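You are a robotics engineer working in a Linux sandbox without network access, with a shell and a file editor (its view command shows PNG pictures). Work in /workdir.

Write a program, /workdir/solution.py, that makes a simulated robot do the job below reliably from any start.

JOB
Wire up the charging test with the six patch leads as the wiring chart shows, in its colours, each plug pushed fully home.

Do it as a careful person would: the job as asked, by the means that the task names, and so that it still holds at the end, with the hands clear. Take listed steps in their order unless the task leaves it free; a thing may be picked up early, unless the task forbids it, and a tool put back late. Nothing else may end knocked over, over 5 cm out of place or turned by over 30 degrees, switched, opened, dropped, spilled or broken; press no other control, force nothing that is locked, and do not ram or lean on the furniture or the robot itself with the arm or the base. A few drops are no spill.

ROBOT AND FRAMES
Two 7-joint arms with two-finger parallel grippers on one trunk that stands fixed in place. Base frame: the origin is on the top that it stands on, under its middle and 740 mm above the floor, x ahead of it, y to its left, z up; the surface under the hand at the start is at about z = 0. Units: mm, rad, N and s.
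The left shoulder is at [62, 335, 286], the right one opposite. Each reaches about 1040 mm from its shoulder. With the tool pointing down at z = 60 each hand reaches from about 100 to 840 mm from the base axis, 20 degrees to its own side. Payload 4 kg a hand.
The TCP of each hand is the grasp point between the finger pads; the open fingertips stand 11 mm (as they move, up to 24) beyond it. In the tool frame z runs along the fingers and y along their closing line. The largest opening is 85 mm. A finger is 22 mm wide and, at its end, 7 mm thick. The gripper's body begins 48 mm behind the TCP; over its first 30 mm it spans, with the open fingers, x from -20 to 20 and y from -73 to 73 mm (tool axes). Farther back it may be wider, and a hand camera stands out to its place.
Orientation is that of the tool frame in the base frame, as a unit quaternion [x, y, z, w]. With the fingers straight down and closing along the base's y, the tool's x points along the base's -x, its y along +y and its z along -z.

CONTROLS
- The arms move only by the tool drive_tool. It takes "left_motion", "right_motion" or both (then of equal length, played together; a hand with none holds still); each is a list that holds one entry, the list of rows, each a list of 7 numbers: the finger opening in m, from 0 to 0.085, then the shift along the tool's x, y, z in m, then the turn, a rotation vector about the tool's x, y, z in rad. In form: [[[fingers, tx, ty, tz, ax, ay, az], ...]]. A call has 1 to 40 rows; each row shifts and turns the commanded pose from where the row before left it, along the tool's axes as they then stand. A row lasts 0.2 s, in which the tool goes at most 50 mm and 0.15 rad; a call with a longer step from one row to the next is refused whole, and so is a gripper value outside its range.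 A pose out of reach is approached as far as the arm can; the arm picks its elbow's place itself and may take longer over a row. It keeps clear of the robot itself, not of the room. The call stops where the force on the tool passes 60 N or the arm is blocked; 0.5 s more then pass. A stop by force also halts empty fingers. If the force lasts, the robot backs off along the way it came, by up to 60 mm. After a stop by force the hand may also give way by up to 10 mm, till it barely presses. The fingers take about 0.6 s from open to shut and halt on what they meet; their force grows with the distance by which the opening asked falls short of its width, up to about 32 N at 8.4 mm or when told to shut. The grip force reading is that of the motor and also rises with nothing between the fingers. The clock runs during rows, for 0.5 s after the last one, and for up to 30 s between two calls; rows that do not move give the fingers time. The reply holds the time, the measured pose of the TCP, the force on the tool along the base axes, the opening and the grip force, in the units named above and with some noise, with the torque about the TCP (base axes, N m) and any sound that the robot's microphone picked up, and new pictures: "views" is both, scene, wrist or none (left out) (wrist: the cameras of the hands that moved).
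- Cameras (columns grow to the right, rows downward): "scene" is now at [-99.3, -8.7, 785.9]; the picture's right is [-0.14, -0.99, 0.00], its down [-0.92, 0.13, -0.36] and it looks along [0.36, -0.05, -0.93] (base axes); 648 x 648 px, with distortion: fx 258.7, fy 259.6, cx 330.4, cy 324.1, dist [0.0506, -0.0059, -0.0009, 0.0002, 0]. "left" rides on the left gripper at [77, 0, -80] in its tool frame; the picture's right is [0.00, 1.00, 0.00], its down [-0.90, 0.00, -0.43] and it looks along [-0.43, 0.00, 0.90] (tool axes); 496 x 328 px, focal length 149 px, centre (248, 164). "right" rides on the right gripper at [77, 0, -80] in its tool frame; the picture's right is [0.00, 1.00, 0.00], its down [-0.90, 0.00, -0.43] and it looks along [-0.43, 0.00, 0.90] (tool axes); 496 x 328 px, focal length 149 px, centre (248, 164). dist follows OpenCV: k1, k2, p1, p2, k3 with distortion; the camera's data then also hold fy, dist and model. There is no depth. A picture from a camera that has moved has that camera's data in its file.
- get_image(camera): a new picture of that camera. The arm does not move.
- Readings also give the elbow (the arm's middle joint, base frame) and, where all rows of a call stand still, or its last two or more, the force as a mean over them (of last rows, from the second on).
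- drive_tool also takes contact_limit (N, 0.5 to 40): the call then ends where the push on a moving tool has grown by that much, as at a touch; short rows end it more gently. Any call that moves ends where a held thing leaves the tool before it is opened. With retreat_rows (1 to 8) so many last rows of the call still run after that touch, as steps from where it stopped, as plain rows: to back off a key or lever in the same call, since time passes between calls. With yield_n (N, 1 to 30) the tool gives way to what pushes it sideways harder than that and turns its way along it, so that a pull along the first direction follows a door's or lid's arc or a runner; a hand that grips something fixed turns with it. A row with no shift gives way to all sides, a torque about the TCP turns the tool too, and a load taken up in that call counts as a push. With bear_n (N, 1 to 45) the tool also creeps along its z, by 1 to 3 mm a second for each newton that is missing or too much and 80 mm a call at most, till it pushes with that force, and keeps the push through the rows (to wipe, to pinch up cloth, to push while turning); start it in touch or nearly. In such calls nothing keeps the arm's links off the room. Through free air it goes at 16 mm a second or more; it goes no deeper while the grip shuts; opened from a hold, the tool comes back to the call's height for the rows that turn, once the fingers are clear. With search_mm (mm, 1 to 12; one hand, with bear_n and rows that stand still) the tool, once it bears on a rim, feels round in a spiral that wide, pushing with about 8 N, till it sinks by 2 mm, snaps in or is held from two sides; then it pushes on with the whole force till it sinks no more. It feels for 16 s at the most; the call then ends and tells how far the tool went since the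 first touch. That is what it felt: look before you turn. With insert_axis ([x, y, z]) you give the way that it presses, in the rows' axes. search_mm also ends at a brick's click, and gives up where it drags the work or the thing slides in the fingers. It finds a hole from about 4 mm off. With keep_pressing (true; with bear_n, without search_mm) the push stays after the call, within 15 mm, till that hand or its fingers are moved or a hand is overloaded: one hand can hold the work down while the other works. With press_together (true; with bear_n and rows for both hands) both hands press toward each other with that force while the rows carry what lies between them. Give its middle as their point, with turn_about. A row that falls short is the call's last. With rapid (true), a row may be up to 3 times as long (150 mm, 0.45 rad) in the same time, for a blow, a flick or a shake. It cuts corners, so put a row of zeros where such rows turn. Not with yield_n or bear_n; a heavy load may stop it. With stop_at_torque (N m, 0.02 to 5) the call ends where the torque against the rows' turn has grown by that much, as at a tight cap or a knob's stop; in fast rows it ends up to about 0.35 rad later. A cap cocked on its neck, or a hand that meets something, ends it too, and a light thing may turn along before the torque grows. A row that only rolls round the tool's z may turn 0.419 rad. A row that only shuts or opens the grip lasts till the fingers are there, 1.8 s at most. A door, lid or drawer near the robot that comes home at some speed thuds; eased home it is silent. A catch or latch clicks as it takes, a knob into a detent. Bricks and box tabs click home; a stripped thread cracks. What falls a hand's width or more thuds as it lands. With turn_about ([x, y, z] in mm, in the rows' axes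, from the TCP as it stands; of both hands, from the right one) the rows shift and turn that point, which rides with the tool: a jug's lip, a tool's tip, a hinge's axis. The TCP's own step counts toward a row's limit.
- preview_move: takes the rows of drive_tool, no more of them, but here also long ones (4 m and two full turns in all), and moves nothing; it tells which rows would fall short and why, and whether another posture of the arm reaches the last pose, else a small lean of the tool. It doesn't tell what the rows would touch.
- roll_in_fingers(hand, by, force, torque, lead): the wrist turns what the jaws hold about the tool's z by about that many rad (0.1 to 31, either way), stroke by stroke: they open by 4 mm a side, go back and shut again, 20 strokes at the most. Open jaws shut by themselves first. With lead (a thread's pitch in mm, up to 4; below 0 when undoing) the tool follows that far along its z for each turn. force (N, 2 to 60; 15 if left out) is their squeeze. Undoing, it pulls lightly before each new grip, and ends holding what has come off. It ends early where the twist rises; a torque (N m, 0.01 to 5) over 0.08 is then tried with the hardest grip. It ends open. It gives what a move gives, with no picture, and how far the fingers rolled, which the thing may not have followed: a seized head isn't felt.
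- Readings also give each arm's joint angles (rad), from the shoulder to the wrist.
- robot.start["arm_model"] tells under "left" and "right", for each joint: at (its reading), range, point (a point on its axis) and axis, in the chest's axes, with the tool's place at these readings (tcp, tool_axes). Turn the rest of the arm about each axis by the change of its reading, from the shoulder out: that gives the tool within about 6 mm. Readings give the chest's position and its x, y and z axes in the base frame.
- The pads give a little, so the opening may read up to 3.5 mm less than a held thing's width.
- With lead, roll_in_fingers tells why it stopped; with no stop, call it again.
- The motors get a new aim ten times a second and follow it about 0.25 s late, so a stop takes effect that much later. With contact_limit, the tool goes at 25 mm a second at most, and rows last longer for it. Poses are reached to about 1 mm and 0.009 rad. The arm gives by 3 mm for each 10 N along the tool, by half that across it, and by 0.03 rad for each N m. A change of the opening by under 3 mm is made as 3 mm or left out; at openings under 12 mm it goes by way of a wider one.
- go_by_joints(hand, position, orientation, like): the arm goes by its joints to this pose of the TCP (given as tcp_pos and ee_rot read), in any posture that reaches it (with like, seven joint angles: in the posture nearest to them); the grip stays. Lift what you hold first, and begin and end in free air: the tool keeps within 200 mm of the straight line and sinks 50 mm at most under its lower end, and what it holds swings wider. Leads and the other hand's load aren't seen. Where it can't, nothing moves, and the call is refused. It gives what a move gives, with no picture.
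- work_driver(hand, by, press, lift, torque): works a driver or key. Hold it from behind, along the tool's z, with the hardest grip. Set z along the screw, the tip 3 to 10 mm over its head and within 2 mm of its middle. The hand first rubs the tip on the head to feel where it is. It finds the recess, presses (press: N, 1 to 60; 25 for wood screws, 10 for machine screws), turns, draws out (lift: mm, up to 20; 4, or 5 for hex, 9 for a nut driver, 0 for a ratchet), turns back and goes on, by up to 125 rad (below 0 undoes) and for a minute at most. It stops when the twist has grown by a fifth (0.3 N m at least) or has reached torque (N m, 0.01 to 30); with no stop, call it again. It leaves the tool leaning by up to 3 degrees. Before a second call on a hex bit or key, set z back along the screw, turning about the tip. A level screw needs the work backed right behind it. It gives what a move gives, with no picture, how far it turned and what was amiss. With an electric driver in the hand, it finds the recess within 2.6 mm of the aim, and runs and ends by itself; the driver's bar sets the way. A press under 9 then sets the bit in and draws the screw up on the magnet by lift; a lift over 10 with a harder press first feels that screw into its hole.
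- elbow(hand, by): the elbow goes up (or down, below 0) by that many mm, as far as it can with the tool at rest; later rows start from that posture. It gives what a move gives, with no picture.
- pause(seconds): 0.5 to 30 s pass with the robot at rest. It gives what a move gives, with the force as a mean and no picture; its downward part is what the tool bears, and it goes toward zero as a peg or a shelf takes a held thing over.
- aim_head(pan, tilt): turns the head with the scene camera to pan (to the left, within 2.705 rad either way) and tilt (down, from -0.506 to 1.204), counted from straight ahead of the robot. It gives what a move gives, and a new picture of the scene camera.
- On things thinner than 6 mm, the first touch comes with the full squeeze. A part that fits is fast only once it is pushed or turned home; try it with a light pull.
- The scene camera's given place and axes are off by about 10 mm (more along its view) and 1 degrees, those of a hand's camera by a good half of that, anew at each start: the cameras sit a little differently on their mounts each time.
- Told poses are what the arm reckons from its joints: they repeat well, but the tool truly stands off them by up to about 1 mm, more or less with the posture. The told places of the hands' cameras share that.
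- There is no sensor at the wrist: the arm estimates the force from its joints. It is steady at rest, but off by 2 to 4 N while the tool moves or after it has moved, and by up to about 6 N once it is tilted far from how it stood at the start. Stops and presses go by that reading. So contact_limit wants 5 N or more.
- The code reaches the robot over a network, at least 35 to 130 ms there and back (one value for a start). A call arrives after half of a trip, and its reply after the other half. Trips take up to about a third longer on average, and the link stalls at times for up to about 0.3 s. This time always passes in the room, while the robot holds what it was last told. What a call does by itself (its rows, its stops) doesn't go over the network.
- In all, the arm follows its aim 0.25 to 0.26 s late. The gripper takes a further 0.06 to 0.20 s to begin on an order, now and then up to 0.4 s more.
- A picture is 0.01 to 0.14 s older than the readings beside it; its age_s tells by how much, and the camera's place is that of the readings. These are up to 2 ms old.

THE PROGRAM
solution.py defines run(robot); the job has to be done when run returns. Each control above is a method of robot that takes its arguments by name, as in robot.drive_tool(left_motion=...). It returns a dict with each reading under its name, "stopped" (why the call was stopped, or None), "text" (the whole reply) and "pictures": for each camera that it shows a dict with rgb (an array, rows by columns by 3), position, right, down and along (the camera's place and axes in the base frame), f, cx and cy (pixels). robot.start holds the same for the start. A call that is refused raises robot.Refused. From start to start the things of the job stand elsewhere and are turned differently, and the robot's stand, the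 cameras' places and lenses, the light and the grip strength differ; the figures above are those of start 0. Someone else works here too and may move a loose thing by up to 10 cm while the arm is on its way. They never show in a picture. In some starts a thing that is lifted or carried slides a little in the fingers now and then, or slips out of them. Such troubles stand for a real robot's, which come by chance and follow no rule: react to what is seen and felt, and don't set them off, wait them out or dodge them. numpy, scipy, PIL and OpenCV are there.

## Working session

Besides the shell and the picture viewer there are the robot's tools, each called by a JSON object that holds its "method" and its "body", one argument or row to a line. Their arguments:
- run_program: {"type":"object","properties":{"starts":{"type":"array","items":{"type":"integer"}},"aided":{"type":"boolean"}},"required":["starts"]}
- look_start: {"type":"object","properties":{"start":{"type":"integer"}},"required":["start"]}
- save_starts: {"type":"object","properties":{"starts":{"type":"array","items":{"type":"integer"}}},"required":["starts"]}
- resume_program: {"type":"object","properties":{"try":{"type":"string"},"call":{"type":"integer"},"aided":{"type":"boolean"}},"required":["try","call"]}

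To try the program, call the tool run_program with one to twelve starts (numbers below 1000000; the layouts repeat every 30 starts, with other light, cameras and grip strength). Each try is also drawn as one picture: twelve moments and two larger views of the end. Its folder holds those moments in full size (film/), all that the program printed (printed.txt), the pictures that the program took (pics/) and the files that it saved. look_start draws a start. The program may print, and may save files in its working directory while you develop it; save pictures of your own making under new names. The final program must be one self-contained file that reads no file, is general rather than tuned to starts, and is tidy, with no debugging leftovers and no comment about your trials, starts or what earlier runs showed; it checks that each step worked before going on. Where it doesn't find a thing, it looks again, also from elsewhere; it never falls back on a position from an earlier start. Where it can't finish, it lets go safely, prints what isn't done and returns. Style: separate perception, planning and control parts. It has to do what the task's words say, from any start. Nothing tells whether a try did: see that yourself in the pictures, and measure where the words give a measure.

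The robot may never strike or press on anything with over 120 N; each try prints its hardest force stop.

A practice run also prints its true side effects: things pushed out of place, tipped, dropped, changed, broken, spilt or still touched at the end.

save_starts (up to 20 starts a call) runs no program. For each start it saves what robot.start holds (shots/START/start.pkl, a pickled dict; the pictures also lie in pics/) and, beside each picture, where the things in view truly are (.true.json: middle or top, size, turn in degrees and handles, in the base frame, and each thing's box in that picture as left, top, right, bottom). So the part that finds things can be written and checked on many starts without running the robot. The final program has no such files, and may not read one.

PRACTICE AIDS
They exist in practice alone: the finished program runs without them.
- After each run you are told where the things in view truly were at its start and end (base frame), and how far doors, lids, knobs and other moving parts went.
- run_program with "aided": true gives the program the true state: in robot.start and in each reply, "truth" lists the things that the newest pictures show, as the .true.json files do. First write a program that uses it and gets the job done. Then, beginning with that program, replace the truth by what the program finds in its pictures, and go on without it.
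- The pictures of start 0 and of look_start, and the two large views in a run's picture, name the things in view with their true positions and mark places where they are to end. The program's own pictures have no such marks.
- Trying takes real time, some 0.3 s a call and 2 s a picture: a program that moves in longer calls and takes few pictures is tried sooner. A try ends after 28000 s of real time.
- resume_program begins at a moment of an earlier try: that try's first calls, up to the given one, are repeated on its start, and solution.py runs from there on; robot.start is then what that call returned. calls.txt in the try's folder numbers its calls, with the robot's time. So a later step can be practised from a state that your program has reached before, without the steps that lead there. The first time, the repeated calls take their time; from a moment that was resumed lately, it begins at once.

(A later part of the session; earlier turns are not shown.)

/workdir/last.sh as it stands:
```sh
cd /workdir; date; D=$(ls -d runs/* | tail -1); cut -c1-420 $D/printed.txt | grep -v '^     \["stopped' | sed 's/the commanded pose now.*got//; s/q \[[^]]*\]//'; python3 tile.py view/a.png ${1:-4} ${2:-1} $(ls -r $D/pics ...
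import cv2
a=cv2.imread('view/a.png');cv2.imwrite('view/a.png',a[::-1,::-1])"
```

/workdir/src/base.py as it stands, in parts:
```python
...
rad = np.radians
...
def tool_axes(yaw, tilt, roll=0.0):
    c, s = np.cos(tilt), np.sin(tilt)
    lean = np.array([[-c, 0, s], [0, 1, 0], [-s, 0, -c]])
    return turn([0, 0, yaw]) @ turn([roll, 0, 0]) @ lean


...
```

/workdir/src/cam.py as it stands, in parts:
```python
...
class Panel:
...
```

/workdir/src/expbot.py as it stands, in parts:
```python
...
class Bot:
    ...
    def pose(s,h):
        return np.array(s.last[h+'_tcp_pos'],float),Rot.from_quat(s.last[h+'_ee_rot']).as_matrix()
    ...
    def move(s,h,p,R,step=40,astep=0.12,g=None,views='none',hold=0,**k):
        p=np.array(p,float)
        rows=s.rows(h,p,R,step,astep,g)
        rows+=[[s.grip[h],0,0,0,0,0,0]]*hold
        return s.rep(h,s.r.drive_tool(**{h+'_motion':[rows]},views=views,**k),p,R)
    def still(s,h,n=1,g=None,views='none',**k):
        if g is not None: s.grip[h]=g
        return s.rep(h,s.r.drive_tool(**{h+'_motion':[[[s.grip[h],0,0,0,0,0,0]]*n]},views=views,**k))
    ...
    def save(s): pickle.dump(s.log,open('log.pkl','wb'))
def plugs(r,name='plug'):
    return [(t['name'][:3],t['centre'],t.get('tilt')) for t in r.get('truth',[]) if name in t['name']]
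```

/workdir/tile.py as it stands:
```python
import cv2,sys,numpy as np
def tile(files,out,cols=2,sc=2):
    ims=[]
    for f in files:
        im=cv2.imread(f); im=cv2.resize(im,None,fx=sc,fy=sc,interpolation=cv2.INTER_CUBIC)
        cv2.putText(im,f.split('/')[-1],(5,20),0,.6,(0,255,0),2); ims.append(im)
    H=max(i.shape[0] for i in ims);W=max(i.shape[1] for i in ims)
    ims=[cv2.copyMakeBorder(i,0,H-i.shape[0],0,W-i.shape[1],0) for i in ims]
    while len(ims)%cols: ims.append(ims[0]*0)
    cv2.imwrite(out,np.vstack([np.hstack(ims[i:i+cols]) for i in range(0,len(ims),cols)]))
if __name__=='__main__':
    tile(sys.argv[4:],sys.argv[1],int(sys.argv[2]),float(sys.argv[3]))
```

```bash
cd /workdir; cat > exp3.py <<'EOF'
def run(robot):
    b=Bot(robot)
    panel=Panel(417.333,215.051,0.002,49.841)
    h='left';t=rad(22)
    grip=np.array([-32.86,0.34,35.82])
    R=tool_axes(0,t)
    cmd=list(b.pose(h))
    def go(tip,Q=R,step=10,hold=0,views='none',**k):
        p=tip-Q@grip
        rows=b.rows(h,p,Q,step,frm=cmd)+[[b.grip[h],0,0,0,0,0,0]]*hold
        b.last=robot.drive_tool(left_motion=[rows],views=views,**k); b.log.append(b.last)
        cmd[:]=[p,Q]
        q,M=b.pose(h)
        if b.last['stopped']: cmd[:]=[q,M]
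        print('want',tip-s,'tip',q+M@grip-s,'F',b.last['left_ft_force'],'T',b.last['left_wrist_torque'],plugs(b.last)[4:5],b.last['stopped'],[l for l in b.last['text'].split('\n') if 'heard' in l or 'commanded pose now' in l])
    s=panel.sockets[7]
    for pitch,yaw in ((6,0),(-6,0),(0,5)):
        print('---',pitch,yaw)
        Q=tool_axes(rad(yaw),t+rad(pitch))
        go(s+[-6,0,-.5],Q);go(s+[4,0,-.5],Q,1.5,2);go(s+[12,0,-.5],Q,1.5,2,'wrist');go(s+[-6,0,-.5],Q,3)
    go(s+[-25,0,0])
    s=panel.sockets[5]
    go(s+[-25,0,0],views='wrist');go(s+[-6,0,-.5]);go(s+[4,0,-.5],R,1.5,2);go(s+[12,0,-.5],R,1.5,2)
    go(s+[40,0,-.5],R,1.5,0,'both',contact_limit=25)
    b.still(h,2,g=0.022,views='both')
    p,Q=b.pose(h)
    b.move(h,p-Q[:,2]*40,Q,views='both')
    print(plugs(b.last))
    b.save()
EOF
cat src/base.py src/cam.py src/expbot.py exp3.py > solution.py
```

```text
(no output)
```

{"method": "resume_program", "body": {
  "try": "runs/006_start0",
  "call": 31,
  "aided": true
}}

```text
start 0: the program ran to its end; ended at 114 s after 20 calls; force stops 0; side effects: none; picture: runs/012_start0/film.png
truly, at the start (base frame, mm): red patch lead middle [150.0, 208.0, 3.0]; red banana plug middle [113.0, 125.0, 6.0], turned 8.0 degrees; red banana plug middle [157.0, 117.0, 6.0], turned 156.0 degrees; red patch lead middle [314.0, 248.0, 3.0]; red banana plug middle [258.0, 177.0, 6.0], turned -7.0 degrees; red banana plug middle [298.0, 159.0, 6.0], turned 141.0 degrees; red patch lead middle [329.0, -221.0, 3.0]; red banana plug middle [319.0, -130.0, 6.0], turned 33.0 degrees; red banana plug middle [362.0, -136.0, 6.0], turned 142.0 degrees; black patch lead middle [64.0, -157.0, 2.0]; black banana plug middle [133.0, -4.0, 6.0], turned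 -25.0 degrees; black banana plug middle [170.0, -27.0, 6.0], turned -26.0 degrees; yellow patch lead middle [326.0, -430.0, 3.0]; yellow banana plug middle [339.0, -340.0, 6.0], turned 134.0 degrees; yellow banana plug middle [380.0, -357.0, 6.0], turned 12.0 degrees; blue patch lead middle [217.0, -407.0, 3.0]
truly, at the end (base frame, mm): red patch lead middle [150.0, 208.0, 3.0]; red banana plug middle [113.0, 125.0, 6.0], turned 8.0 degrees; red banana plug middle [157.0, 117.0, 6.0], turned 156.0 degrees; red patch lead middle [314.0, 248.0, 3.0]; red banana plug middle [258.0, 177.0, 6.0], turned -7.0 degrees; red banana plug middle [298.0, 159.0, 6.0], turned 141.0 degrees; red patch lead middle [309.0, -69.0, 18.0]; red banana plug middle [406.0, -52.0, 50.0], turned -82.0 degrees; red banana plug middle [373.0, -141.0, 6.0], turned 62.0 degrees; black patch lead middle [64.0, -157.0, 2.0]; black banana plug middle [133.0, -4.0, 6.0], turned -25.0 degrees; black banana plug middle [170.0, -27.0, 6.0], turned -26.0 degrees; yellow patch lead middle [326.0, -430.0, 3.0]; yellow banana plug middle [339.0, -340.0, 6.0], turned 134.0 degrees; yellow banana plug middle [380.0, -357.0, 6.0], turned 12.0 degrees; blue patch lead middle [217.0, -407.0, 3.0]
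05, -0.15, -0.14] [('red', [394.0, -141.0, 53.0], 84)] None []
want [-6.   0.  -0.5] tip [-5.34 -0.7   0.29] F [0.7, -1.1, -0.7] T [0.45, -0.01, 0.06] [('red', [382.0, -142.0, 54.0], 83)] None []
--- 0 5
want [-6.   0.  -0.5] tip [-4.5  -0.16 -0.19] F [-1.4, 0.7, 0.2] T [-0.01, -0.18, -0.3] [('red', [383.0, -144.0, 50.0], 90)] None []
want [ 4.   0.  -0.5] tip [ 4.86  0.18 -0.1 ] F [0.3, -1.7, 0.7] T [0.13, -0.25, -0.08] [('red', [392.0, -144.0, 50.0], 90)] None []
want [12.   0.  -0.5] tip [ 6.72  0.15 -0.44] F [-8.8, 3.4, 3.0] T [0.25, -0.05, -0.13] [('red', [394.0, -144.0, 50.0], 89)] None []
want [-6.   0.  -0.5] tip [-5.94 -0.24 -0.39] F [0.2, -1.0, 0.8] T [0.38, -0.04, -0.08] [('red', [381.0, -144.0, 50.0], 90)] None []
want [-25.   0.   0.] tip [-24.4   -0.04   1.27] F [-1.6, -0.7, -0.1] T [0.31, -0.26, -0.13] [('red', [363.0, -141.0, 51.0], 90)] None []
want [-25.   0.   0.] tip [-24.03   0.44   1.47] F [-1.0, -0.8, 0.5] T [0.26, -0.26, -0.09] [('red', [363.0, -52.0, 52.0], 90)] None []
want [-6.   0.  -0.5] tip [-4.98 -0.36 -0.13] F [-0.5, -0.4, 1.4] T [0.04, 0.06, -0.07] [('red', [382.0, -53.0, 50.0], 90)] None []
want [ 4.   0.  -0.5] tip [ 4.17 -0.16 -0.23] F [-1.0, 1.0, -0.6] T [-0.02, -0.2, -0.06] [('red', [391.0, -52.0, 50.0], 90)] None []
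want [12.   0.  -0.5] tip [11.42  0.08 -0.03] F [-3.5, 1.9, 1.2] T [0.01, -0.08, -0.06] [('red', [398.0, -52.0, 50.0], 90)] None []
want [40.   0.  -0.5] tip [19.37  0.05 -1.56] F [-1.7, 1.2, -0.7] T [0.0, 0.02, -0.23] [('red', [406.0, -52.0, 50.0], 91)] stopped in row 17 (left hand): the force on the tool changed by as much as was asked; the commanded pose now lies on the row's line, as far along as the tool got ['heard: snap', "stopped in row 17 (left hand): the force on the tool changed by as much as was asked; the commanded pose now lies on the row's line, as far along as the tool got"]
19 left t 112.7 at [393.5 -52.2  71. ] err None None None q [ 0.79  0.71 -0.38  1.85  1.02  0.7   1.24] F [-1.1, -0.7, 0.9] g 21.6 0.1
20 left t 113.6 at [379.  -52.3 108. ] err [ 0.3  0.1 -0.1] 0.002 None q [ 0.78  0.64 -0.44  1.85  0.94  0.77  1.31] F [-0.6, -0.2, 0.2] g 21.6 0.0
[('red', [113.0, 125.0, 6.0], 90), ('red', [157.0, 117.0, 6.0], 90), ('red', [258.0, 177.0, 6.0], 90), ('red', [298.0, 159.0, 6.0], 90), ('red', [406.0, -52.0, 50.0], 91), ('red', [373.0, -141.0, 6.0], 90), ('bla', [133.0, -4.0, 6.0], 90), ('bla', [170.0, -27.0, 6.0], 90), ('yel', [339.0, -340.0, 6.0], 90), ('yel', [380.0, -357.0, 6.0], 90)]
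```

```bash
cd /workdir; bash last.sh 3 1.3
```

```text
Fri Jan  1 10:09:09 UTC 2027
--- 6 0
want [-6.   0.  -0.5] tip [-5.85 -0.12 -0.25] F [-0.1, 0.7, 0.8] T [0.07, -0.28, -0.21] [('red', [381.0, -141.0, 46.0], 96)] None []
want [ 4.   0.  -0.5] tip [ 4.62 -0.19  0.26] F [-1.1, 2.0, 1.7] T [0.09, -0.13, -0.19] [('red', [392.0, -141.0, 47.0], 97)] None []
want [12.   0.  -0.5] tip [ 6.26 -0.01 -0.7 ] F [-9.7, 4.0, 3.1] T [0.15, -0.06, -0.11] [('red', [393.0, -141.0, 47.0], 97)] None []
want [-6.   0.  -0.5] tip [-5.18 -0.6  -0.04] F [-0.7, -0.3, 1.0] T [0.17, -0.11, -0.34] [('red', [382.0, -142.0, 47.0], 97)] None []
--- -6 0
want [-6.   0.  -0.5] tip [-5.09 -0.13  0.28] F [-1.2, -1.3, 0.6] T [0.12, -0.17, -0.17] [('red', [382.0, -141.0, 54.0], 85)] None []
want [ 4.   0.  -0.5] tip [ 4.66  0.01 -1.01] F [-2.4, -0.4, -2.1] T [0.16, -0.13, -0.1] [('red', [392.0, -141.0, 53.0], 84)] None []
want [12.   0.  -0.5] tip [ 6.95 -0.28 -1.14] F [-10.6, 1.8, -0.8] T [0.05, -0.15, -0.14] [('red', [394.0, -141.0, 53.0], 84)] None []
want [-6.   0.  -0.5] tip [-5.34 -0.7   0.29] F [0.7, -1.1, -0.7] T [0.45, -0.01, 0.06] [('red', [382.0, -142.0, 54.0], 83)] None []
--- 0 5
want [-6.   0.  -0.5] tip [-4.5  -0.16 -0.19] F [-1.4, 0.7, 0.2] T [-0.01, -0.18, -0.3] [('red', [383.0, -144.0, 50.0], 90)] None []
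want [ 4.   0.  -0.5] tip [ 4.86  0.18 -0.1 ] F [0.3, -1.7, 0.7] T [0.13, -0.25, -0.08] [('red', [392.0, -144.0, 50.0], 90)] None []
want [12.   0.  -0.5] tip [ 6.72  0.15 -0.44] F [-8.8, 3.4, 3.0] T [0.25, -0.05, -0.13] [('red', [394.0, -144.0, 50.0], 89)] None []
want [-6.   0.  -0.5] tip [-5.94 -0.24 -0.39] F [0.2, -1.0, 0.8] T [0.38, -0.04, -0.08] [('red', [381.0, -144.0, 50.0], 90)] None []
want [-25.   0.   0.] tip [-24.4   -0.04   1.27] F [-1.6, -0.7, -0.1] T [0.31, -0.26, -0.13] [('red', [363.0, -141.0, 51.0], 90)] None []
want [-25.   0.   0.] tip [-24.03   0.44   1.47] F [-1.0, -0.8, 0.5] T [0.26, -0.26, -0.09] [('red', [363.0, -52.0, 52.0], 90)] None []
want [-6.   0.  -0.5] tip [-4.98 -0.36 -0.13] F [-0.5, -0.4, 1.4] T [0.04, 0.06, -0.07] [('red', [382.0, -53.0, 50.0], 90)] None []
want [ 4.   0.  -0.5] tip [ 4.17 -0.16 -0.23] F [-1.0, 1.0, -0.6] T [-0.02, -0.2, -0.06] [('red', [391.0, -52.0, 50.0], 90)] None []
want [12.   0.  -0.5] tip [11.42  0.08 -0.03] F [-3.5, 1.9, 1.2] T [0.01, -0.08, -0.06] [('red', [398.0, -52.0, 50.0], 90)] None []
want [40.   0.  -0.5] tip [19.37  0.05 -1.56] F [-1.7, 1.2, -0.7] T [0.0, 0.02, -0.23] [('red', [406.0, -52.0, 50.0], 91)] stopped in row 17 (left hand): the force on the tool changed by as much as was asked;  ['heard: snap', "stopped in row 17 (left hand): the force on the tool changed by as much as was asked; the commanded pose now lies on t
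19 left t 112.7 at [393.5 -52.2  71. ] err None None None  F [-1.1, -0.7, 0.9] g 21.6 0.1
20 left t 113.6 at [379.  -52.3 108. ] err [ 0.3  0.1 -0.1] 0.002 None  F [-0.6, -0.2, 0.2] g 21.6 0.0
[('red', [113.0, 125.0, 6.0], 90), ('red', [157.0, 117.0, 6.0], 90), ('red', [258.0, 177.0, 6.0], 90), ('red', [298.0, 159.0, 6.0], 90), ('red', [406.0, -52.0, 50.0], 91), ('red', [373.0, -141.0, 6.0], 90), ('bla', [133.0, -4.0, 6.0], 90), ('bla', [170.0, -27.0, 6.0], 90), ('yel', [339.0, -340.0, 6.0], 90), ('yel', [380.0, -357.0, 6.0], 90)]
```

```bash
cd /workdir; cat > solution.py <<'EOF'
def run(robot):
    for pan,tilt in ((0,-0.2),(-1.4,0.1),(1.4,0.1),(2.7,0.4)):
        robot.aim_head(pan=pan,tilt=tilt)
EOF
```

```text
(no output)
```

{"method": "run_program", "body": {
  "starts": [3,17],
  "aided": true
}}

```text
start 3: the program ran to its end; ended at 9 s after 4 calls; force stops 0; side effects: none; picture: runs/013_start3/film.png
truly, at the start (base frame, mm): red patch lead middle [69.0, 224.0, 3.0]; red banana plug middle [101.0, 139.0, 6.0], turned 52.0 degrees; red banana plug middle [137.0, 164.0, 6.0], turned -160.0 degrees; red patch lead middle [246.0, 204.0, 3.0]; red banana plug middle [265.0, 115.0, 6.0], turned 43.0 degrees; red banana plug middle [304.0, 134.0, 6.0], turned -169.0 degrees; red patch lead middle [327.0, -201.0, 3.0]; red banana plug middle [260.0, -140.0, 6.0], turned 44.0 degrees; red banana plug middle [296.0, -114.0, 6.0], turned 63.0 degrees; black patch lead middle [78.0, -162.0, 2.0]; black banana plug middle [158.0, -14.0, 6.0], turned -29.0 degrees; black banana plug middle [194.0, -40.0, 6.0], turned -30.0 degrees; yellow patch lead middle [230.0, -406.0, 3.0]; yellow banana plug middle [244.0, -316.0, 6.0],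 turned 135.0 degrees; yellow banana plug middle [284.0, -333.0, 6.0], turned 25.0 degrees; blue patch lead middle [204.0, -508.0, 3.0]
truly, at the end (base frame, mm): red patch lead middle [246.0, 204.0, 3.0]; red banana plug middle [265.0, 115.0, 6.0], turned 43.0 degrees; red banana plug middle [304.0, 134.0, 6.0], turned -169.0 degrees; red patch lead middle [327.0, -201.0, 3.0]; red banana plug middle [260.0, -140.0, 6.0], turned 44.0 degrees; red banana plug middle [296.0, -114.0, 6.0], turned 63.0 degrees; black patch lead middle [78.0, -162.0, 2.0]; black banana plug middle [158.0, -14.0, 6.0], turned -29.0 degrees; black banana plug middle [194.0, -40.0, 6.0], turned -30.0 degrees; yellow patch lead middle [230.0, -406.0, 3.0]; yellow banana plug middle [244.0, -316.0, 6.0], turned 135.0 degrees; yellow banana plug middle [284.0, -333.0, 6.0], turned 25.0 degrees; blue patch lead middle [204.0, -508.0, 3.0]; blue banana plug middle [185.0, -419.0, 6.0], turned 35.0 degrees; blue banana plug middle [229.0, -420.0, 6.0], turned 148.0 degrees

start 17: the program ran to its end; ended at 9 s after 4 calls; force stops 0; side effects: none; picture: runs/013_start17/film.png
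truly, at the start (base frame, mm): red patch lead middle [237.0, 413.0, 3.0]; red banana plug middle [204.0, 328.0, 6.0], turned 10.0 degrees; red banana plug middle [247.0, 323.0, 6.0], turned 158.0 degrees; red patch lead middle [324.0, 349.0, 3.0]; red banana plug middle [293.0, 264.0, 6.0], turned 11.0 degrees; red banana plug middle [336.0, 259.0, 6.0], turned 160.0 degrees; red patch lead middle [352.0, -38.0, 4.0]; red banana plug middle [308.0, 41.0, 6.0], turned -164.0 degrees; red banana plug middle [343.0, 51.0, 6.0], turned -163.0 degrees; black patch lead middle [284.0, 61.0, 2.0]; black banana plug middle [191.0, 200.0, 6.0], turned 36.0 degrees; black banana plug middle [231.0, 221.0, 6.0], turned 36.0 degrees; yellow patch lead middle [380.0, -234.0, 3.0]; yellow banana plug middle [352.0, -147.0, 6.0], turned 161.0 degrees; yellow banana plug middle [396.0, -144.0, 6.0], turned 42.0 degrees; blue patch lead middle [197.0, -371.0, 3.0]
truly, at the end (base frame, mm): red patch lead middle [237.0, 413.0, 3.0]; red banana plug middle [204.0, 328.0, 6.0], turned 10.0 degrees; red banana plug middle [247.0, 323.0, 6.0], turned 158.0 degrees; red patch lead middle [324.0, 349.0, 3.0]; red banana plug middle [293.0, 264.0, 6.0], turned 11.0 degrees; red banana plug middle [336.0, 259.0, 6.0], turned 160.0 degrees; red patch lead middle [352.0, -38.0, 4.0]; red banana plug middle [308.0, 41.0, 6.0], turned -164.0 degrees; red banana plug middle [343.0, 51.0, 6.0], turned -163.0 degrees; black patch lead middle [284.0, 61.0, 2.0]; black banana plug middle [191.0, 200.0, 6.0], turned 36.0 degrees; black banana plug middle [231.0, 221.0, 6.0], turned 36.0 degrees; yellow patch lead middle [380.0, -234.0, 3.0]; yellow banana plug middle [352.0, -147.0, 6.0],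 turned 161.0 degrees; yellow banana plug middle [396.0, -144.0, 6.0], turned 42.0 degrees; blue patch lead middle [197.0, -371.0, 3.0]
```

```bash
cd /workdir; ls runs/*_start3/pics; python3 tile.py view/a.png 4 0.7 $(ls runs/*_start3/pics/*scene.png | tail -4) $(ls runs/*_start17/pics/*scene.png | tail -4)
```

```text
000_left.json
000_left.png
000_right.json
000_right.png
000_scene.json
000_scene.png
001_scene.json
001_scene.png
002_scene.json
002_scene.png
003_scene.json
003_scene.png
004_scene.json
004_scene.png
```

View /workdir/view/a.png

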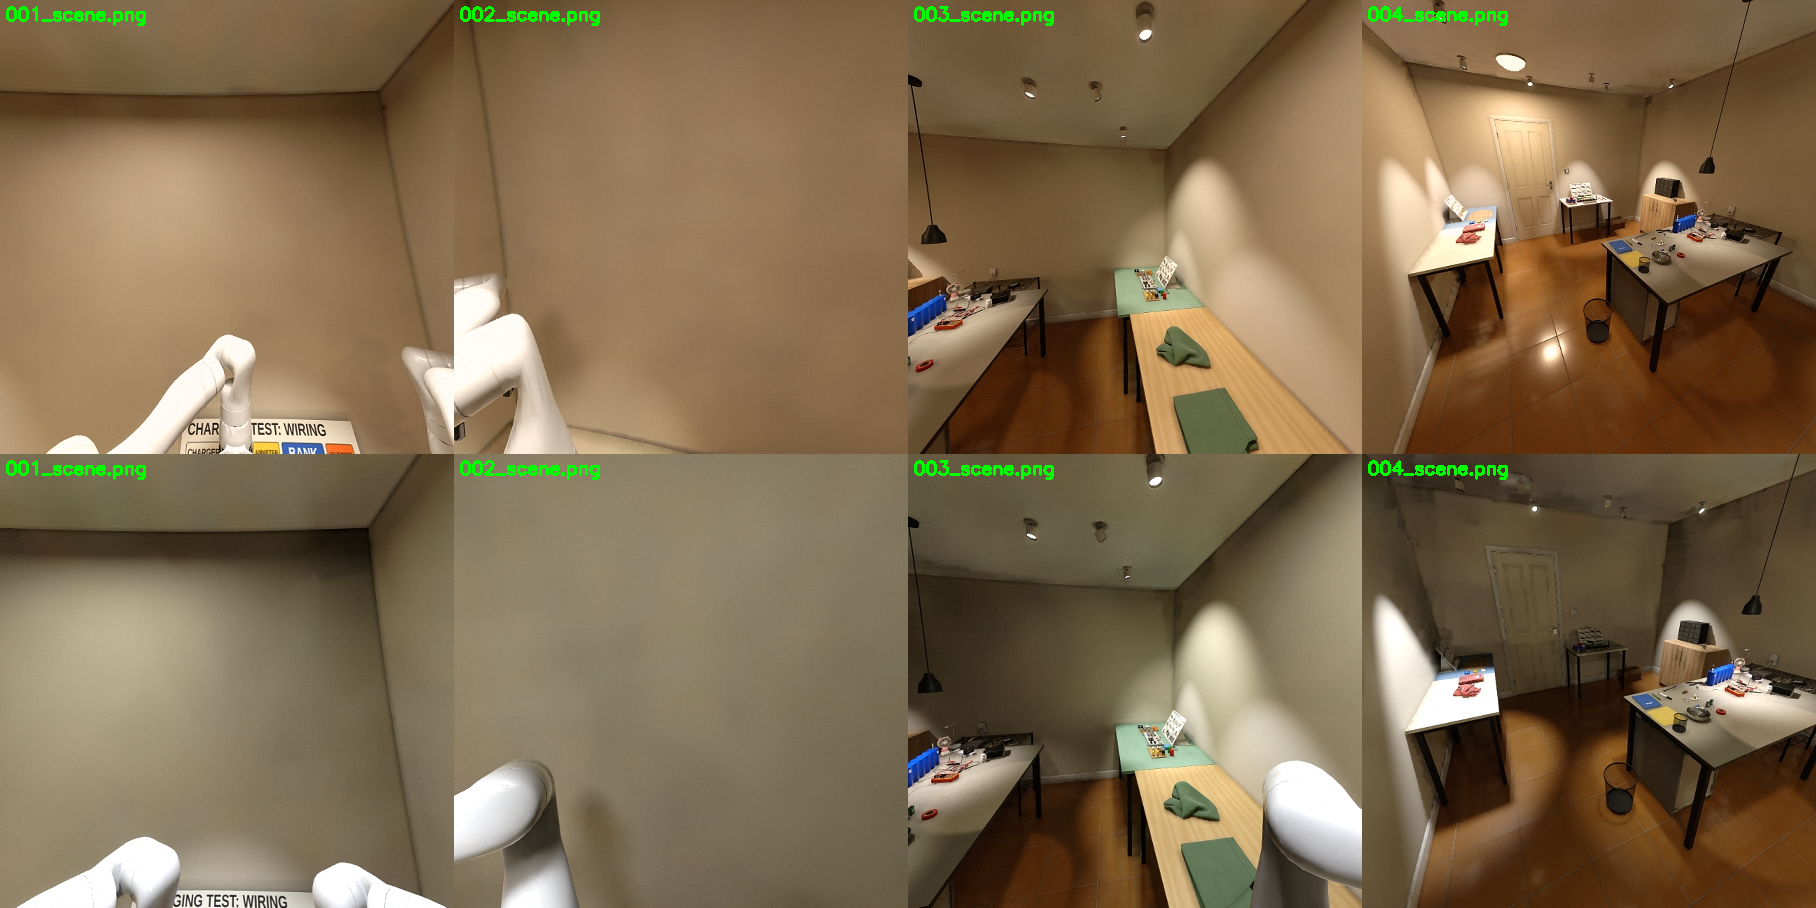

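```bash
cd /workdir; mkdir -p old; mv src/*.py old/; mv exp?.py t?.py old/; cat > src/10_base.py <<'EOF'
"""Wires up the charging test with six patch leads.

Lengths are in mm and angles in rad, in the robot's base frame. Places on the bench are also given
in the frame of the instrument row: u along it from the charger's minus socket, out from its front
toward the robot, z up from the bench.
"""
import itertools
from collections import namedtuple

import cv2
import numpy as np
from scipy.optimize import least_squares
from scipy.spatial.transform import Rotation

rad = np.radians
UP = np.array([0.0, 0.0, 1.0])
HANDS = ('left', 'right')

# ======================================================================================================
# The job and its things
# ======================================================================================================

SOCKETS = {'charger -': 0, 'charger +': 44, 'switch IN': 134, 'switch OUT': 174,
           'ammeter A': 238, 'ammeter COM': 267, 'ammeter V': 296,
           'bank +': 356, 'bank -': 392, 'bank S-': 428, 'bank S+': 464,
           'voltmeter A': 524, 'voltmeter COM': 553, 'voltmeter V': 582}
SOCKET_U = np.array(list(SOCKETS.values()), float)
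SOCKET_HEIGHT = 50.0
CHART = (('red', 'charger +', 'switch IN'), ('red', 'switch OUT', 'ammeter A'),
         ('red', 'ammeter COM', 'bank +'), ('blue', 'bank S-', 'voltmeter COM'),
         ('yellow', 'bank S+', 'voltmeter V'), ('black', 'charger -', 'bank -'))
COLOURS = ('red', 'yellow', 'blue', 'black')
INSTRUMENTS = {'charger': (-40, 90, 122), 'switch': (112, 198, 118), 'ammeter': (223, 311, 162),
               'bank': (336, 484, 110), 'voltmeter': (509, 597, 162)}  # from u, to u, height
WALL_U = 860.0

# A plug along its own axis, from its middle: the pin's tip, the body's two ends, the boot's end.
TIP, FRONT, REAR, TAIL = 30.0, 12.0, -18.0, -30.0
PIN_RADIUS, BODY_RADIUS, BOOT_RADIUS = 2.0, 6.0, 4.0
PIN_LENGTH = TIP - FRONT

# ======================================================================================================
# Geometry
# ======================================================================================================


def unit(v):
    v = np.asarray(v, float)
    return v / np.maximum(np.linalg.norm(v, axis=-1, keepdims=True), 1e-9)


def wrap(angle):
    return (angle + np.pi) % (2 * np.pi) - np.pi


def heading(yaw):
    return np.array([np.cos(yaw), np.sin(yaw), 0.0])


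def turn(rotation_vector):
    return cv2.Rodrigues(np.asarray(rotation_vector, float))[0]


def turn_between(axes, other):
    """The rotation vector, in the first axes, that turns them into the other ones."""
    return Rotation.from_matrix(axes.T @ other).as_rotvec()


def tool_axes(yaw, tilt=0.0, roll=0.0):
    """Fingers down and the camera behind them, facing yaw; the fingertips lead by tilt."""
    c, s = np.cos(tilt), np.sin(tilt)
    return turn([0, 0, yaw]) @ turn([roll, 0, 0]) @ np.array([[-c, 0, s], [0, 1, 0], [-s, 0, -c]])


def lean_of(axes):
    """The yaw, tilt and roll from which tool_axes makes these axes."""
    side = axes[:, 1]
    yaw, roll = np.arctan2(-side[0], side[1]), np.arcsin(np.clip(side[2], -1, 1))
    ahead = heading(yaw)
    return yaw, np.arctan2(ahead @ axes[:, 2], -ahead @ axes[:, 0]), roll


def grid(origin, across, down, columns, rows):
    return origin + np.arange(columns)[None, :, None] * across + np.arange(rows)[:, None, None] * down


class Pose(namedtuple('Pose', 'position axes')):
    def shifted(self, by):
        return Pose(self.position + by, self.axes)

    def to_base(self, points):
        return self.position + np.asarray(points, float) @ self.axes.T

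    def to_tool(self, points):
        return (np.asarray(points, float) - self.position) @ self.axes


class Panel:
    """The common front of the instrument row."""

    def __init__(self, x, y, yaw):
        self.values, self.yaw = np.array([x, y, yaw]), yaw
        self.origin = np.array([x, y, 0.0])
        self.inward, self.along = heading(yaw), heading(yaw - np.pi / 2)
        self.sockets = self.at(SOCKET_U, 0, SOCKET_HEIGHT)

    def at(self, u, out, z=0.0):
        u, out, z = (np.asarray(v, float)[..., None] for v in (u, out, z))
        return self.origin + u * self.along - out * self.inward + z * UP

    def local(self, points):
        offset = np.asarray(points, float) - self.origin
        return offset @ self.along, -offset @ self.inward, offset[..., 2]

    def socket(self, name):
        return self.at(SOCKETS[name], 0, SOCKET_HEIGHT)

EOF
cat > src/20_panel.py <<'EOF'

# ======================================================================================================
# Perception: cameras and the instrument row
# ======================================================================================================


class View:
    """A picture and its camera, corrected by the mount's error (shift and turn in the camera's axes)."""

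    def __init__(self, picture, mount=np.zeros(6)):
        self.rgb = picture['rgb']
        self.focal = np.array([picture['f'], picture.get('fy', picture['f'])])
        self.centre = np.array([picture['cx'], picture['cy']]) - 0.5
        self.distortion = picture.get('dist')
        told = np.stack([picture['right'], picture['down'], picture['along']], 1)
        self.position = picture['position'] + told @ mount[:3]
        self.axes = told @ turn(mount[3:])

    def project(self, points):
        seen = (np.asarray(points, float) - self.position) @ self.axes
        xy = seen[..., :2] / np.maximum(seen[..., 2:], 1e-3)
        if self.distortion is not None:
            k1, k2, p1, p2, k3 = self.distortion
            x, y = np.clip(xy[..., 0], -2, 2), np.clip(xy[..., 1], -2, 2)
            r2 = x * x + y * y
            gain = 1 + r2 * (k1 + r2 * (k2 + r2 * k3))
            xy = np.stack([x * gain + 2 * p1 * x * y + p2 * (r2 + 2 * x * x),
                           y * gain + p1 * (r2 + 2 * y * y) + 2 * p2 * x * y], -1)
        return np.clip(xy * self.focal + self.centre, -5000, 5000)

    def sample(self, points, image=None, smoothing=cv2.INTER_LINEAR):
        """The picture, or an image of its size, at a two-dimensional array of points."""
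        pixels = self.project(points).astype(np.float32)
        return cv2.remap(self.rgb if image is None else image, pixels[..., 0], pixels[..., 1], smoothing)


def instrument_marks():
    """Places (u, out, z) with the colour that they must show (+1) or must not show (-1)."""
    marks = []
    for name, colour in (('ammeter', 0), ('voltmeter', 1), ('bank', 2)):
        first, last, height = INSTRUMENTS[name]
        for u in np.linspace(first + 6, last - 6, 6):
            marks += [(u, -6, height, colour, 1), (u, -22, height, colour, 1), (u, 12, 0, colour, -1)]
            if name == 'bank':
                marks += [(u, 0, 10, colour, 1), (u, 0, 25, colour, 1)]
            else:
                marks += [(u, -60, height, colour, -1), (u, 0, height - 45, colour, -0.3)]
        marks += [(u, -6, height, colour, -1) for u in (first - 8, last + 8)]
    return np.array(marks)


def instrument_colours(rgb, bench):
    """How much each pixel looks like the ammeter, the voltmeter and the bank, from 0 to 1."""
    red, green, blue = np.moveaxis(np.log((rgb + 8.0) / (bench + 8.0)), -1, 0)
    warm, pale = red - green, blue - green
    return np.dstack([np.clip(-pale / 0.3 - 1, 0, 1) * np.clip(2.5 - warm / 0.16, 0, 1),
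                      np.clip(warm / 0.16 - 1.8, 0, 1) * np.clip(1 - pale / 0.1, 0, 1),
                      np.clip((blue - red) / 0.4 - 1.2, 0, 1)]).astype(np.float32)


def find_panel(view, xs, ys, yaws):
    """The best of the given poses of the instrument row by its colours, and how well it fits (up to 1)."""
    floor = grid(np.array([160.0, -250, 0]), np.array([10.0, 0, 0]), np.array([0, 10.0, 0]), 20, 50)
    shown = view.sample(floor).reshape(-1, 3)
    colours = instrument_colours(view.rgb, np.median(shown[shown.any(1)], 0))
    marks = instrument_marks()
    shifts = np.array([(x, y, 0) for x in xs for y in ys], float)
    best = (-np.inf, None)
    for yaw in yaws:
        points = shifts[:, None] + Panel(0, 0, yaw).at(*marks[:, :3].T)
        scores = view.sample(points, colours)[:, np.arange(len(marks)), marks[:, 3].astype(int)] @ marks[:, 4]
        if scores.max() > best[0]:
            best = (scores.max(), Panel(*shifts[scores > scores.max() - 0.5].mean(0)[:2], yaw))
    return best[1], best[0] / (marks[:, 4] > 0).sum()


def ring_score(image, per_mm):
    """The share of the colour variation within 10 mm of each pixel that is the same all round it."""
    reach = int(10 * per_mm)
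    radius = np.hypot(*np.mgrid[-reach:reach + 1, -reach:reach + 1]) / per_mm
    image = image.astype(np.float32)
    disc = (radius < 10).astype(np.float32)
    mean = cv2.filter2D(image, -1, disc / disc.sum())
    spread = (cv2.filter2D(image * image, -1, disc / disc.sum()) - mean * mean).sum(2)
    explained = 0
    for inner in range(10):
        ring = ((radius >= inner) & (radius < inner + 1)).astype(np.float32)
        ring_mean = cv2.filter2D(image, -1, ring / ring.sum())
        explained = explained + ring.sum() / disc.sum() * ((ring_mean - mean) ** 2).sum(2)
    return explained / (spread + 100)


def peak_offset(before, peak, after):
    return 0.5 * (before - after) / min(before - 2 * peak + after, -1e-9)


def find_rings(view, panel, slack):
    """The middles of all socket rings that show within slack of the row of sockets."""
    per_mm, margin = 2, slack + 12
    points = grid(panel.at(-margin, 0, SOCKET_HEIGHT + margin), panel.along / per_mm, -UP / per_mm,
                  int((SOCKET_U[-1] + 2 * margin) * per_mm), int(2 * margin * per_mm))
    score = ring_score(view.sample(points, smoothing=cv2.INTER_CUBIC), per_mm)
    peaks = (score == cv2.dilate(score, np.ones((21, 21)))) & (score > 0.68)
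    peaks[[0, -1]] = peaks[:, [0, -1]] = False
    return np.array([points[row, column] + panel.along * peak_offset(*score[row, column - 1:column + 2]) / per_mm
                     - UP * peak_offset(*score[row - 1:row + 2, column]) / per_mm
                     for row, column in zip(*np.nonzero(peaks))]).reshape(-1, 3)


def find_sockets(view, panel, slack):
    """The pixel of each socket (by its number) that shows, where the whole row may be off by slack."""
    rings = find_rings(view, panel, slack)
    offsets = rings[:, None] - panel.sockets
    best = {}
    for shift in offsets[np.linalg.norm(offsets, axis=2) < slack]:
        agreeing = np.argwhere(np.linalg.norm(offsets - shift, axis=2) < 2 + slack / 4)
        if len(agreeing) > len(best):
            best = {int(socket): view.project(rings[ring]) for ring, socket in agreeing}
    return best


def adjust(panel, sightings):
    """Fits the panel and both hand cameras' mounts to sightings (hand, picture, found sockets).

    Returns the panel, the mounts and the typical misfit in pixels.
    """
    def pixel_errors(values):
        sockets = Panel(*values[:3]).sockets
        mounts = dict(zip(HANDS, values[3:15].reshape(2, 6)))
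        errors = []
        for (hand, picture, found), slip in zip(sightings, values[15:].reshape(-1, 6)):
            view = View(picture, mounts[hand] + slip * [0.3, 0.3, 0.3, 0.0007, 0.0007, 0.0007])
            errors.append((view.project(sockets[list(found)]) - list(found.values())).ravel())
        return np.concatenate(errors)

    def misfit(values):
        mounts = values[3:15].reshape(2, 6) / [5, 5, 7, 0.01, 0.01, 0.01]
        return np.concatenate([pixel_errors(values) / 0.15, mounts.ravel(), values[15:]])

    fit = least_squares(misfit, np.r_[panel.values, np.zeros(12 + 6 * len(sightings))], loss='soft_l1', x_scale='jac')
    return Panel(*fit.x[:3]), dict(zip(HANDS, fit.x[3:15].reshape(2, 6))), np.median(np.abs(pixel_errors(fit.x)))

EOF
cat > lib.py <<'EOF'
import glob,pickle,json,sys,time,os
for _f in sorted(glob.glob('/workdir/src/[0-9]*.py')): exec(compile(open(_f).read(),_f,'exec'))
np.set_printoptions(precision=2,suppress=True,linewidth=170)
def load(s): return pickle.load(open(f'/workdir/shots/{s}/start.pkl','rb'))
def sheet(ims,cols,out='/workdir/view/a.png',bgr=False):
    H=max(i.shape[0] for i in ims);W=max(i.shape[1] for i in ims)
    ims=[cv2.copyMakeBorder(i if i.ndim==3 else np.dstack([i]*3),0,H-i.shape[0]+2,0,W-i.shape[1]+2,0) for i in ims]
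    while len(ims)%cols: ims.append(ims[0]*0)
    a=np.vstack([np.hstack(ims[i:i+cols]) for i in range(0,len(ims),cols)])
    cv2.imwrite(out,a if bgr else a[:,:,::-1])
def label(im,t,at=(4,14),c=(0,255,0)):
    im=np.ascontiguousarray(im); cv2.putText(im,str(t),at,0,.45,c,1,cv2.LINE_AA); return im
EOF
cat > t.py <<'EOF'
from lib import *
ims=[]
for s in range(40):
    v=View(load(s)['pictures']['scene']);t=time.time()
    p,sc=find_panel(v,np.arange(300,540,5),np.arange(60,440,5),rad(np.arange(-20,21,2)))
    print(s,p.values[:2],round(np.degrees(p.yaw),1),round(sc,2),round(time.time()-t,1),end=' | ')
    im=v.sample(grid(p.at(-60,0,200),p.along*2,-UP*2,345,110))
    for a,b,h in INSTRUMENTS.values(): cv2.rectangle(im,((a+60)//2,(200-h)//2),((b+60)//2,100),(0,255,0))
    ims.append(label(im,s))
sheet(ims,5)
EOF
python3 t.py
```

```text
0 [415. 230.] 2.0 0.95 0.6 | 1 [420. 240.] 0.0 0.92 0.6 | 2 [405. 235.] 0.0 0.94 0.6 | 3 [365. 165.] 0.0 0.88 0.6 | 4 [410. 220.] 0.0 0.95 0.6 | 5 [401.67 211.67] 2.0 0.92 0.6 | 6 [405. 220.] 0.0 0.94 0.6 | 7 [415. 165.] 0.0 0.96 0.6 | 8 [430. 225.] 0.0 0.9 0.6 | 9 [411.67 301.67] 0.0 0.95 0.5 | 10 [430. 205.] 0.0 0.94 0.6 | 11 [415. 215.] -2.0 0.93 0.7 | 12 [445. 215.] 0.0 0.92 0.7 | 13 [455. 210.] -2.0 0.92 0.7 | 14 [410. 225.] 0.0 0.92 0.7 | 15 [412.5 240. ] 0.0 0.96 0.8 | 16 [395.  272.5] 2.0 0.96 0.7 | 17 [440.  297.5] -2.0 0.96 0.7 | 18 [405.   223.33] 0.0 0.84 0.7 | 19 [416.67 191.67] 0.0 0.91 0.7 | 20 [415. 205.] 2.0 0.95 0.7 | 21 [445. 220.] 0.0 0.94 0.7 | 22 [425. 200.] 2.0 0.96 0.7 | 23 [390. 195.] 2.0 0.94 0.7 | 24 [415.  212.5] 0.0 0.9 0.7 | 25 [432.5 212.5] -2.0 0.93 0.7 | 26 [400. 230.] 0.0 0.95 0.6 | 27 [428.33 203.33] 0.0 0.92 0.6 | 28 [385. 265.] 0.0 0.92 0.6 | 29 [360. 170.] 2.0 0.94 0.6 | 30 [425. 215.] 0.0 0.9 0.6 |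 31 [460. 205.] 0.0 0.94 0.5 | 32 [420. 215.] 0.0 0.93 0.6 | 33 [350.  177.5] 2.0 0.92 0.6 | 34 [415. 225.] 2.0 0.96 0.6 | 35 [410. 225.] 0.0 0.96 0.6 | 36 [420. 200.] 0.0 0.93 0.7 | 37 [440. 175.] 0.0 0.95 0.6 | 38 [420. 200.] 0.0 0.95 0.6 | 39 [410. 340.] 2.0 0.97 0.6 | 
```

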